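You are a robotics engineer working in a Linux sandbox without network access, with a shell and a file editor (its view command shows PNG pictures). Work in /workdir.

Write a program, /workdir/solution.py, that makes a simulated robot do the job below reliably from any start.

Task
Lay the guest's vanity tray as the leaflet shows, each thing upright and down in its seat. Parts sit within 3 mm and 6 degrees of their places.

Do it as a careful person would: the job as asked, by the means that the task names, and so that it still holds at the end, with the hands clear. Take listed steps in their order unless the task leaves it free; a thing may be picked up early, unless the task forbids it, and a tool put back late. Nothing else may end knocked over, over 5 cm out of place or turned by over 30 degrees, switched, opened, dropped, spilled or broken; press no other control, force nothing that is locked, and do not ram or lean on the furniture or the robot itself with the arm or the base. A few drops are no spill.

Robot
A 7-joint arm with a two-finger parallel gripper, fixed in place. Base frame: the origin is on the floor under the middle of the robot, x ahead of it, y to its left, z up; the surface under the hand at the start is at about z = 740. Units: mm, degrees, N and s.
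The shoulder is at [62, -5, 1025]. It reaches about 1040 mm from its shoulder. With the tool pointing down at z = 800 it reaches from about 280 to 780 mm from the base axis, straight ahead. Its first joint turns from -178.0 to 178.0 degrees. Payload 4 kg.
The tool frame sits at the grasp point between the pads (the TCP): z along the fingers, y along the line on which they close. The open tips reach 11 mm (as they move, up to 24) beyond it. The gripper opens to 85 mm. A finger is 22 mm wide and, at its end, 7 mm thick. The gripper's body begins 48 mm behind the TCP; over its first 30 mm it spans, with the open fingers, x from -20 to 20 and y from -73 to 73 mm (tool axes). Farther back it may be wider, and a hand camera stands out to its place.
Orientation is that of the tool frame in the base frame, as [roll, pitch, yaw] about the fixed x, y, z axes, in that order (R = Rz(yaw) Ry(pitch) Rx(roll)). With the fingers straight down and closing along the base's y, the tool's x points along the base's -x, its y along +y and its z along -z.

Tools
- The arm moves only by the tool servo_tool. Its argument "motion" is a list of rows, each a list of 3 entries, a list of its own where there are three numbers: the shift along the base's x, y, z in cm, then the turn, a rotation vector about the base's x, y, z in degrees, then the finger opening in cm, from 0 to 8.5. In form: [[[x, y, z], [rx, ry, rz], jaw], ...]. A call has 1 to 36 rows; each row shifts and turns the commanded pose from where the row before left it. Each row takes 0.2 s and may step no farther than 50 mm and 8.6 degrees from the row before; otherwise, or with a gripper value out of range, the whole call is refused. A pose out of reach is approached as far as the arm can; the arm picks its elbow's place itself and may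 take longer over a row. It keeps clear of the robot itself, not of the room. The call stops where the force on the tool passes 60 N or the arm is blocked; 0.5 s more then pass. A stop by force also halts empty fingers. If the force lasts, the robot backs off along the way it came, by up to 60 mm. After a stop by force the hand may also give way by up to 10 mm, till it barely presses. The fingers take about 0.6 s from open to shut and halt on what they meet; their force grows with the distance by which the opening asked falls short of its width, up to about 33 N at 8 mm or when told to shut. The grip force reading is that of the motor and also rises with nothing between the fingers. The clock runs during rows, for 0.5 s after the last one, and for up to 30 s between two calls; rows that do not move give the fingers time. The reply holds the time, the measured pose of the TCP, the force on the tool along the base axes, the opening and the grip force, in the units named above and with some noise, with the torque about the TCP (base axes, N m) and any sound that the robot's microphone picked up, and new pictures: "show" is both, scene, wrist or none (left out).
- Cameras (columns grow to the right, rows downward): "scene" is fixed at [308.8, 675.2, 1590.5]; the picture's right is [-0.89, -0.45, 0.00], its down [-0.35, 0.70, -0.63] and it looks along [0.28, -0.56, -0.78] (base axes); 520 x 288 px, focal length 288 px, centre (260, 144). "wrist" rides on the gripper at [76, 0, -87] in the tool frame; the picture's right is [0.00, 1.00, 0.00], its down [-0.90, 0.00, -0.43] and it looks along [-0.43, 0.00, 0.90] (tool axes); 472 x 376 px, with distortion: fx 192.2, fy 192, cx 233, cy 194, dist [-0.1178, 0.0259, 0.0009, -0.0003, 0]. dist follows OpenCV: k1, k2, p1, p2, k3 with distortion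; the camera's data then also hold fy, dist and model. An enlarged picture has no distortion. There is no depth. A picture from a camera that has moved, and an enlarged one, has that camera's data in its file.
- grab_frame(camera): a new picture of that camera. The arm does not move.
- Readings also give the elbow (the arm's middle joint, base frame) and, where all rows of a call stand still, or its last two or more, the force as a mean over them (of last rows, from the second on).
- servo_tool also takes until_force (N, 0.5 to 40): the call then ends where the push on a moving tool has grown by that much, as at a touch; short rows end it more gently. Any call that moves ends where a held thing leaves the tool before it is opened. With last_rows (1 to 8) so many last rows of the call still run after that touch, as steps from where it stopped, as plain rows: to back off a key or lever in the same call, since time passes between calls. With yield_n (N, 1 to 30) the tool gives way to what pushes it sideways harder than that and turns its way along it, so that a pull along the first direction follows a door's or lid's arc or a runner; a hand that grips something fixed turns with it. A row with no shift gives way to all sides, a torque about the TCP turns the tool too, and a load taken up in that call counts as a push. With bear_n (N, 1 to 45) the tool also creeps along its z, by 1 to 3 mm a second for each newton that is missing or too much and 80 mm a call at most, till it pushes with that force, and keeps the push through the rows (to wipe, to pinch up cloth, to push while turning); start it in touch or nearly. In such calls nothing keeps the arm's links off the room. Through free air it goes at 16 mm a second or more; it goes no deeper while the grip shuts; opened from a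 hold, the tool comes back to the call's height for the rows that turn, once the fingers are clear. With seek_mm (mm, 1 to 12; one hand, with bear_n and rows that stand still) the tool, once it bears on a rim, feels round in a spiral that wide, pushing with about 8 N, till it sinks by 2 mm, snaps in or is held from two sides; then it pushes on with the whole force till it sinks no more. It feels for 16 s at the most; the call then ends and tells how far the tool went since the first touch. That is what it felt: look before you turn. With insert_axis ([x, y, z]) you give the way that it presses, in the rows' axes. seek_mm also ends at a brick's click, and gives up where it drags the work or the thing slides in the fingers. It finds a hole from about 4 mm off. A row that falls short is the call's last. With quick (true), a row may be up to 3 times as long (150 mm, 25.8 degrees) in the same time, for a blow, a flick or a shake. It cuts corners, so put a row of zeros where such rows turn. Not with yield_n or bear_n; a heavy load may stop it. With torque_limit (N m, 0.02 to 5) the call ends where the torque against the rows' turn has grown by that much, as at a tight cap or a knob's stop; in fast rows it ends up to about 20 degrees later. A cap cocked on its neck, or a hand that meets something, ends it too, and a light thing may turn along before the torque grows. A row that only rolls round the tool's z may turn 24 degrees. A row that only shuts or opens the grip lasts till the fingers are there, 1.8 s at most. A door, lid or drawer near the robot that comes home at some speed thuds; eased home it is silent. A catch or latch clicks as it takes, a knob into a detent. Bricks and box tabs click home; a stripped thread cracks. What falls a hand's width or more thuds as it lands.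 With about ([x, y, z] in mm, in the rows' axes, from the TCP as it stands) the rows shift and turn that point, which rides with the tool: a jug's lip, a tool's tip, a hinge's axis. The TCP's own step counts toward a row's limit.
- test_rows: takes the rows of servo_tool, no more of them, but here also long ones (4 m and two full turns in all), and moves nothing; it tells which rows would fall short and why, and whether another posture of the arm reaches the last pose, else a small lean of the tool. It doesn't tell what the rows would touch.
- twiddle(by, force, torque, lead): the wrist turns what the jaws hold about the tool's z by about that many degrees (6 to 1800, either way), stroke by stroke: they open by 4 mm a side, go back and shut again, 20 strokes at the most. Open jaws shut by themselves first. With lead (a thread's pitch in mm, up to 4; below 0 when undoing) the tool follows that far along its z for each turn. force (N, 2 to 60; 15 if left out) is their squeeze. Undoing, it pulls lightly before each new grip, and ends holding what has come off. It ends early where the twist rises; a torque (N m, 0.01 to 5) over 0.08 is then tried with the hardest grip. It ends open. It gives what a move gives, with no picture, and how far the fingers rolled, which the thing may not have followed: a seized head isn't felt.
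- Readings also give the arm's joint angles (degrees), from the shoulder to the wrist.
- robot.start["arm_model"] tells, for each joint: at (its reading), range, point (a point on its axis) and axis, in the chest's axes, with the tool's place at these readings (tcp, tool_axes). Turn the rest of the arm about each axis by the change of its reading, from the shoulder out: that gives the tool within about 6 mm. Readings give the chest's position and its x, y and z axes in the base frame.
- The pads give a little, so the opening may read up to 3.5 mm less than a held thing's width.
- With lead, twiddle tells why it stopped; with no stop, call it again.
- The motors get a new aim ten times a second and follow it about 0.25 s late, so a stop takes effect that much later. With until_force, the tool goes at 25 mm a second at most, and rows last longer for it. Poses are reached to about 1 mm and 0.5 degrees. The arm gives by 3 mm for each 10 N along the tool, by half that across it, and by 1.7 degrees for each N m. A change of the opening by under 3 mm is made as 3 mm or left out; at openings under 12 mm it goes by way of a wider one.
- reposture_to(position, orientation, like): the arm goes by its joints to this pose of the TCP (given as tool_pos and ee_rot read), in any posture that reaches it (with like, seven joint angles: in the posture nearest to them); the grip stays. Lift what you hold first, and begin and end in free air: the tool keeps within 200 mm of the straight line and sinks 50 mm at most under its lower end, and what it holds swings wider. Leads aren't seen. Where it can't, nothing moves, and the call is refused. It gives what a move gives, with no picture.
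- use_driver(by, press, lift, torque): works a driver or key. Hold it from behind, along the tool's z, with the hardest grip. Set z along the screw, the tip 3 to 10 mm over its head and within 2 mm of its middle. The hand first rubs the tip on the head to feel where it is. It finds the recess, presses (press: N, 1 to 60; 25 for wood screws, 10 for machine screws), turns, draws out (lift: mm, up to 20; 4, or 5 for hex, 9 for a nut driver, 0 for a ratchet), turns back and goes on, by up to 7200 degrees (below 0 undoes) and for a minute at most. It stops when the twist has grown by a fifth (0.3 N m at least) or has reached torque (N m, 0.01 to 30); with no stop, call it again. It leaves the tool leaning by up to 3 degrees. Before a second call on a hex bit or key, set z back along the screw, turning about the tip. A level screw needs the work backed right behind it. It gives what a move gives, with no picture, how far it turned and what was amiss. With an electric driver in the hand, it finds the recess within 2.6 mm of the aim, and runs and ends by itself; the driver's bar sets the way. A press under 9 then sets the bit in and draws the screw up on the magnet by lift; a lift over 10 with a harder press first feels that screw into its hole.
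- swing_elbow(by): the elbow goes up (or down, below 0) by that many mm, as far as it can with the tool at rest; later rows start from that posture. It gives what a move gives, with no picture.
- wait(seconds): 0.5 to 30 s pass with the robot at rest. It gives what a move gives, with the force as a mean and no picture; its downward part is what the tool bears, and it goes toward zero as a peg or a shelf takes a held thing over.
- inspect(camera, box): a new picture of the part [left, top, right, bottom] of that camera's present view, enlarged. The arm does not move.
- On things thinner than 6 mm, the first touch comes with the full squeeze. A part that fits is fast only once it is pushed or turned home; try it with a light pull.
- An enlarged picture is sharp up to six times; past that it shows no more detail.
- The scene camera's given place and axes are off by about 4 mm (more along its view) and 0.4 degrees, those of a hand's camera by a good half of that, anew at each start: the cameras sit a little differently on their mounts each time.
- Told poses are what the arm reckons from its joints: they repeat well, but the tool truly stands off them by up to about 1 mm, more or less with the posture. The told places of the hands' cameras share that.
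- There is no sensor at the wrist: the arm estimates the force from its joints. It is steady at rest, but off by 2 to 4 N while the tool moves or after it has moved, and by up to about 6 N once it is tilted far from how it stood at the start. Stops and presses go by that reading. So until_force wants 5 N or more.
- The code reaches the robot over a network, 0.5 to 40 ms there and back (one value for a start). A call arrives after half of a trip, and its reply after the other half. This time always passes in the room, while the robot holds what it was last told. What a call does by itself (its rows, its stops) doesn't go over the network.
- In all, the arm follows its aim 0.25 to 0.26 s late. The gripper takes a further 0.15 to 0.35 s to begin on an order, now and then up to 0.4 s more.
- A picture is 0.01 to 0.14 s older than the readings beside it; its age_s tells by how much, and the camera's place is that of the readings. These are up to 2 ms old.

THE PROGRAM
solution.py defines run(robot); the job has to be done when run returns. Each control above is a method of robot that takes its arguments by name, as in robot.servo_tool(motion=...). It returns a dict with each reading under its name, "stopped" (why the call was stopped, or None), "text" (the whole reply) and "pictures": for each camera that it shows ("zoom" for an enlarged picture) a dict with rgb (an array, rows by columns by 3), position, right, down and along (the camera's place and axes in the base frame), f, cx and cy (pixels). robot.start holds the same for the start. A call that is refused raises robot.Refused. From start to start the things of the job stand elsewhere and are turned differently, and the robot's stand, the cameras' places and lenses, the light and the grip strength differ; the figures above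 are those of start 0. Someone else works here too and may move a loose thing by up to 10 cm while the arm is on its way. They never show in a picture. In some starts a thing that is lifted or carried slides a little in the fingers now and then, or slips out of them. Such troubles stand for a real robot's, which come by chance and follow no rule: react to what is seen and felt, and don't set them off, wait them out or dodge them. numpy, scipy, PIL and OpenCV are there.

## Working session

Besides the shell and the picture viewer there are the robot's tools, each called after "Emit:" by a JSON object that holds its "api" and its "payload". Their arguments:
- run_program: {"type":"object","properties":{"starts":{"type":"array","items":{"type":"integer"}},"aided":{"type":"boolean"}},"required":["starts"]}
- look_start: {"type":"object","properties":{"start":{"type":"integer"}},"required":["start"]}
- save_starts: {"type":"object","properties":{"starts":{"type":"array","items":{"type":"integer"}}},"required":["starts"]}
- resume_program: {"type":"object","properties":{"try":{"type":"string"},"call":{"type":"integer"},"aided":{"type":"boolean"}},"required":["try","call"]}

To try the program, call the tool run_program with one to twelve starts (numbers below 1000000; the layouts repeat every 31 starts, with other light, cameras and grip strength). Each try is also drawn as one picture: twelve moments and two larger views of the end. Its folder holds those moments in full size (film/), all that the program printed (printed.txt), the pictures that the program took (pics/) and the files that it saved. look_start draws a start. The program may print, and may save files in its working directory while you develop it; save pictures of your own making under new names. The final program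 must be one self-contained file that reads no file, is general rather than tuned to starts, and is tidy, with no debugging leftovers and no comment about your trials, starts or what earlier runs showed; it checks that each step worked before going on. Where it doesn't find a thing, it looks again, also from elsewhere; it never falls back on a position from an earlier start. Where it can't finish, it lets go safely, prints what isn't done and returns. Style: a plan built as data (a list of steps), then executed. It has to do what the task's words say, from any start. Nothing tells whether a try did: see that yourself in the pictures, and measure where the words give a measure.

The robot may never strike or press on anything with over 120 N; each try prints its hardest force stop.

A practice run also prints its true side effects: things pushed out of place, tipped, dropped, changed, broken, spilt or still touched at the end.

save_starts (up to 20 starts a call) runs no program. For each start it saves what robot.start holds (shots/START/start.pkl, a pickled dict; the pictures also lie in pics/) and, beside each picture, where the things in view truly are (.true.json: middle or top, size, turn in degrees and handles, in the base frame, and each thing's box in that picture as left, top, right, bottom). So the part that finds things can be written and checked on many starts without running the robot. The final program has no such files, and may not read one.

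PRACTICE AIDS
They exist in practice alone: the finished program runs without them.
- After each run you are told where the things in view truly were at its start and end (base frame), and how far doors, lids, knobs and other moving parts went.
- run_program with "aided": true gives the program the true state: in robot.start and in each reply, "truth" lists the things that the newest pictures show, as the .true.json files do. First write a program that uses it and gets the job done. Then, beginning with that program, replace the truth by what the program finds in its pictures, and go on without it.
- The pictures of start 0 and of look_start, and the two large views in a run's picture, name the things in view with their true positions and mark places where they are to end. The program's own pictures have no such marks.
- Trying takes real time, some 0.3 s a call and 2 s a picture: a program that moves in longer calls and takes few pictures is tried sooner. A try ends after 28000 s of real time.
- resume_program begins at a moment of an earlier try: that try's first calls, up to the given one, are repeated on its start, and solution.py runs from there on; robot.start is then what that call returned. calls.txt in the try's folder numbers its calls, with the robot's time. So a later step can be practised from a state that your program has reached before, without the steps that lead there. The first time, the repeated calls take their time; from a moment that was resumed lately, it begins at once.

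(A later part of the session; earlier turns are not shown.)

View /workdir/runs/079_start253/film.png

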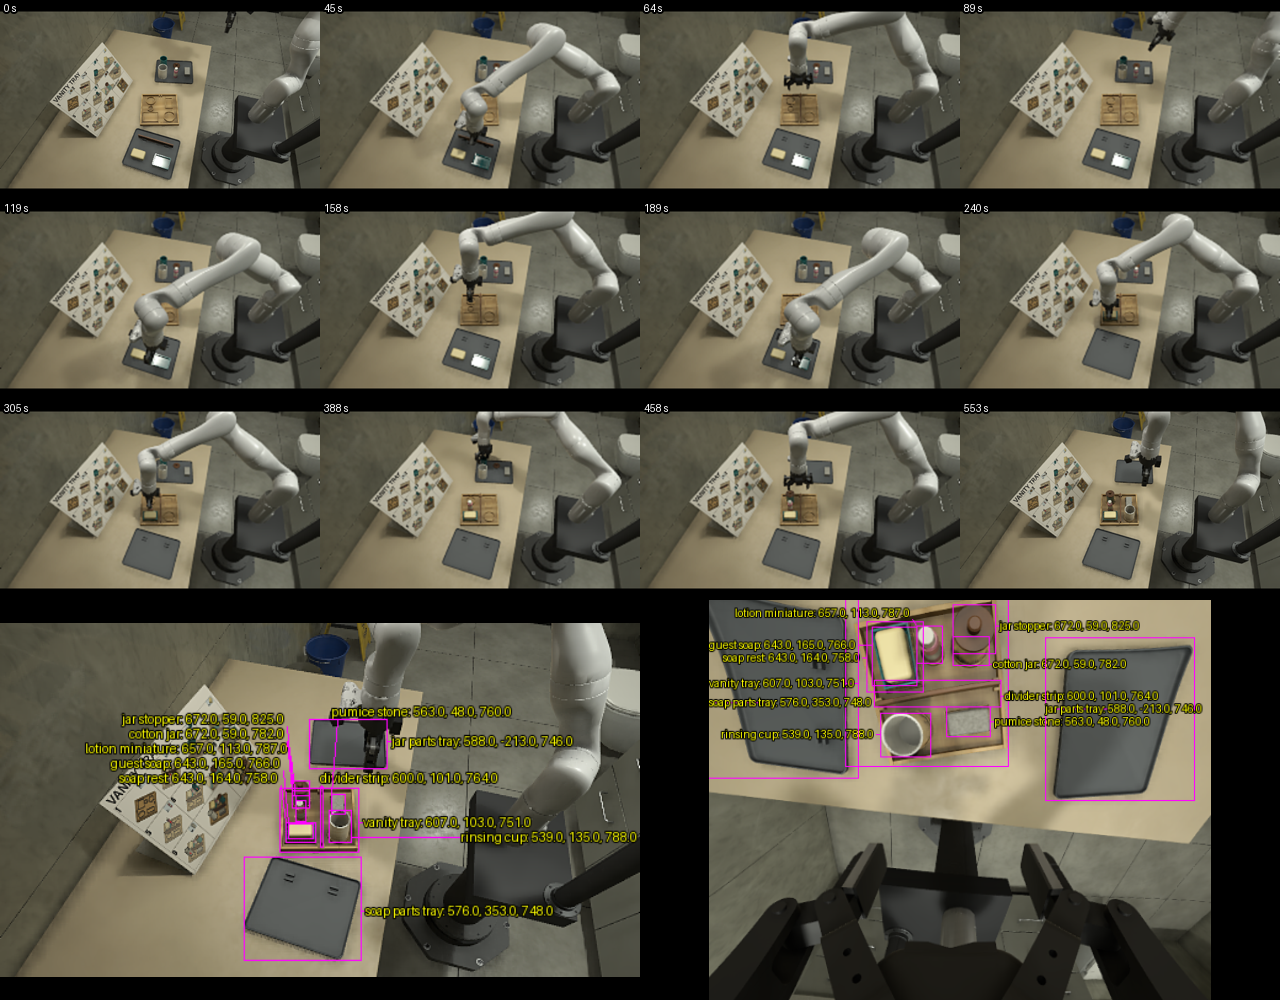

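```bash
cd /workdir; md5sum solution.py runs/076_start*/solution.py runs/078_start*/solution.py runs/079_start*/solution.py | awk '{print $1}' | sort | uniq -c
```

```text
     32 f1260779d5309d8558219beeaffc11b3
```

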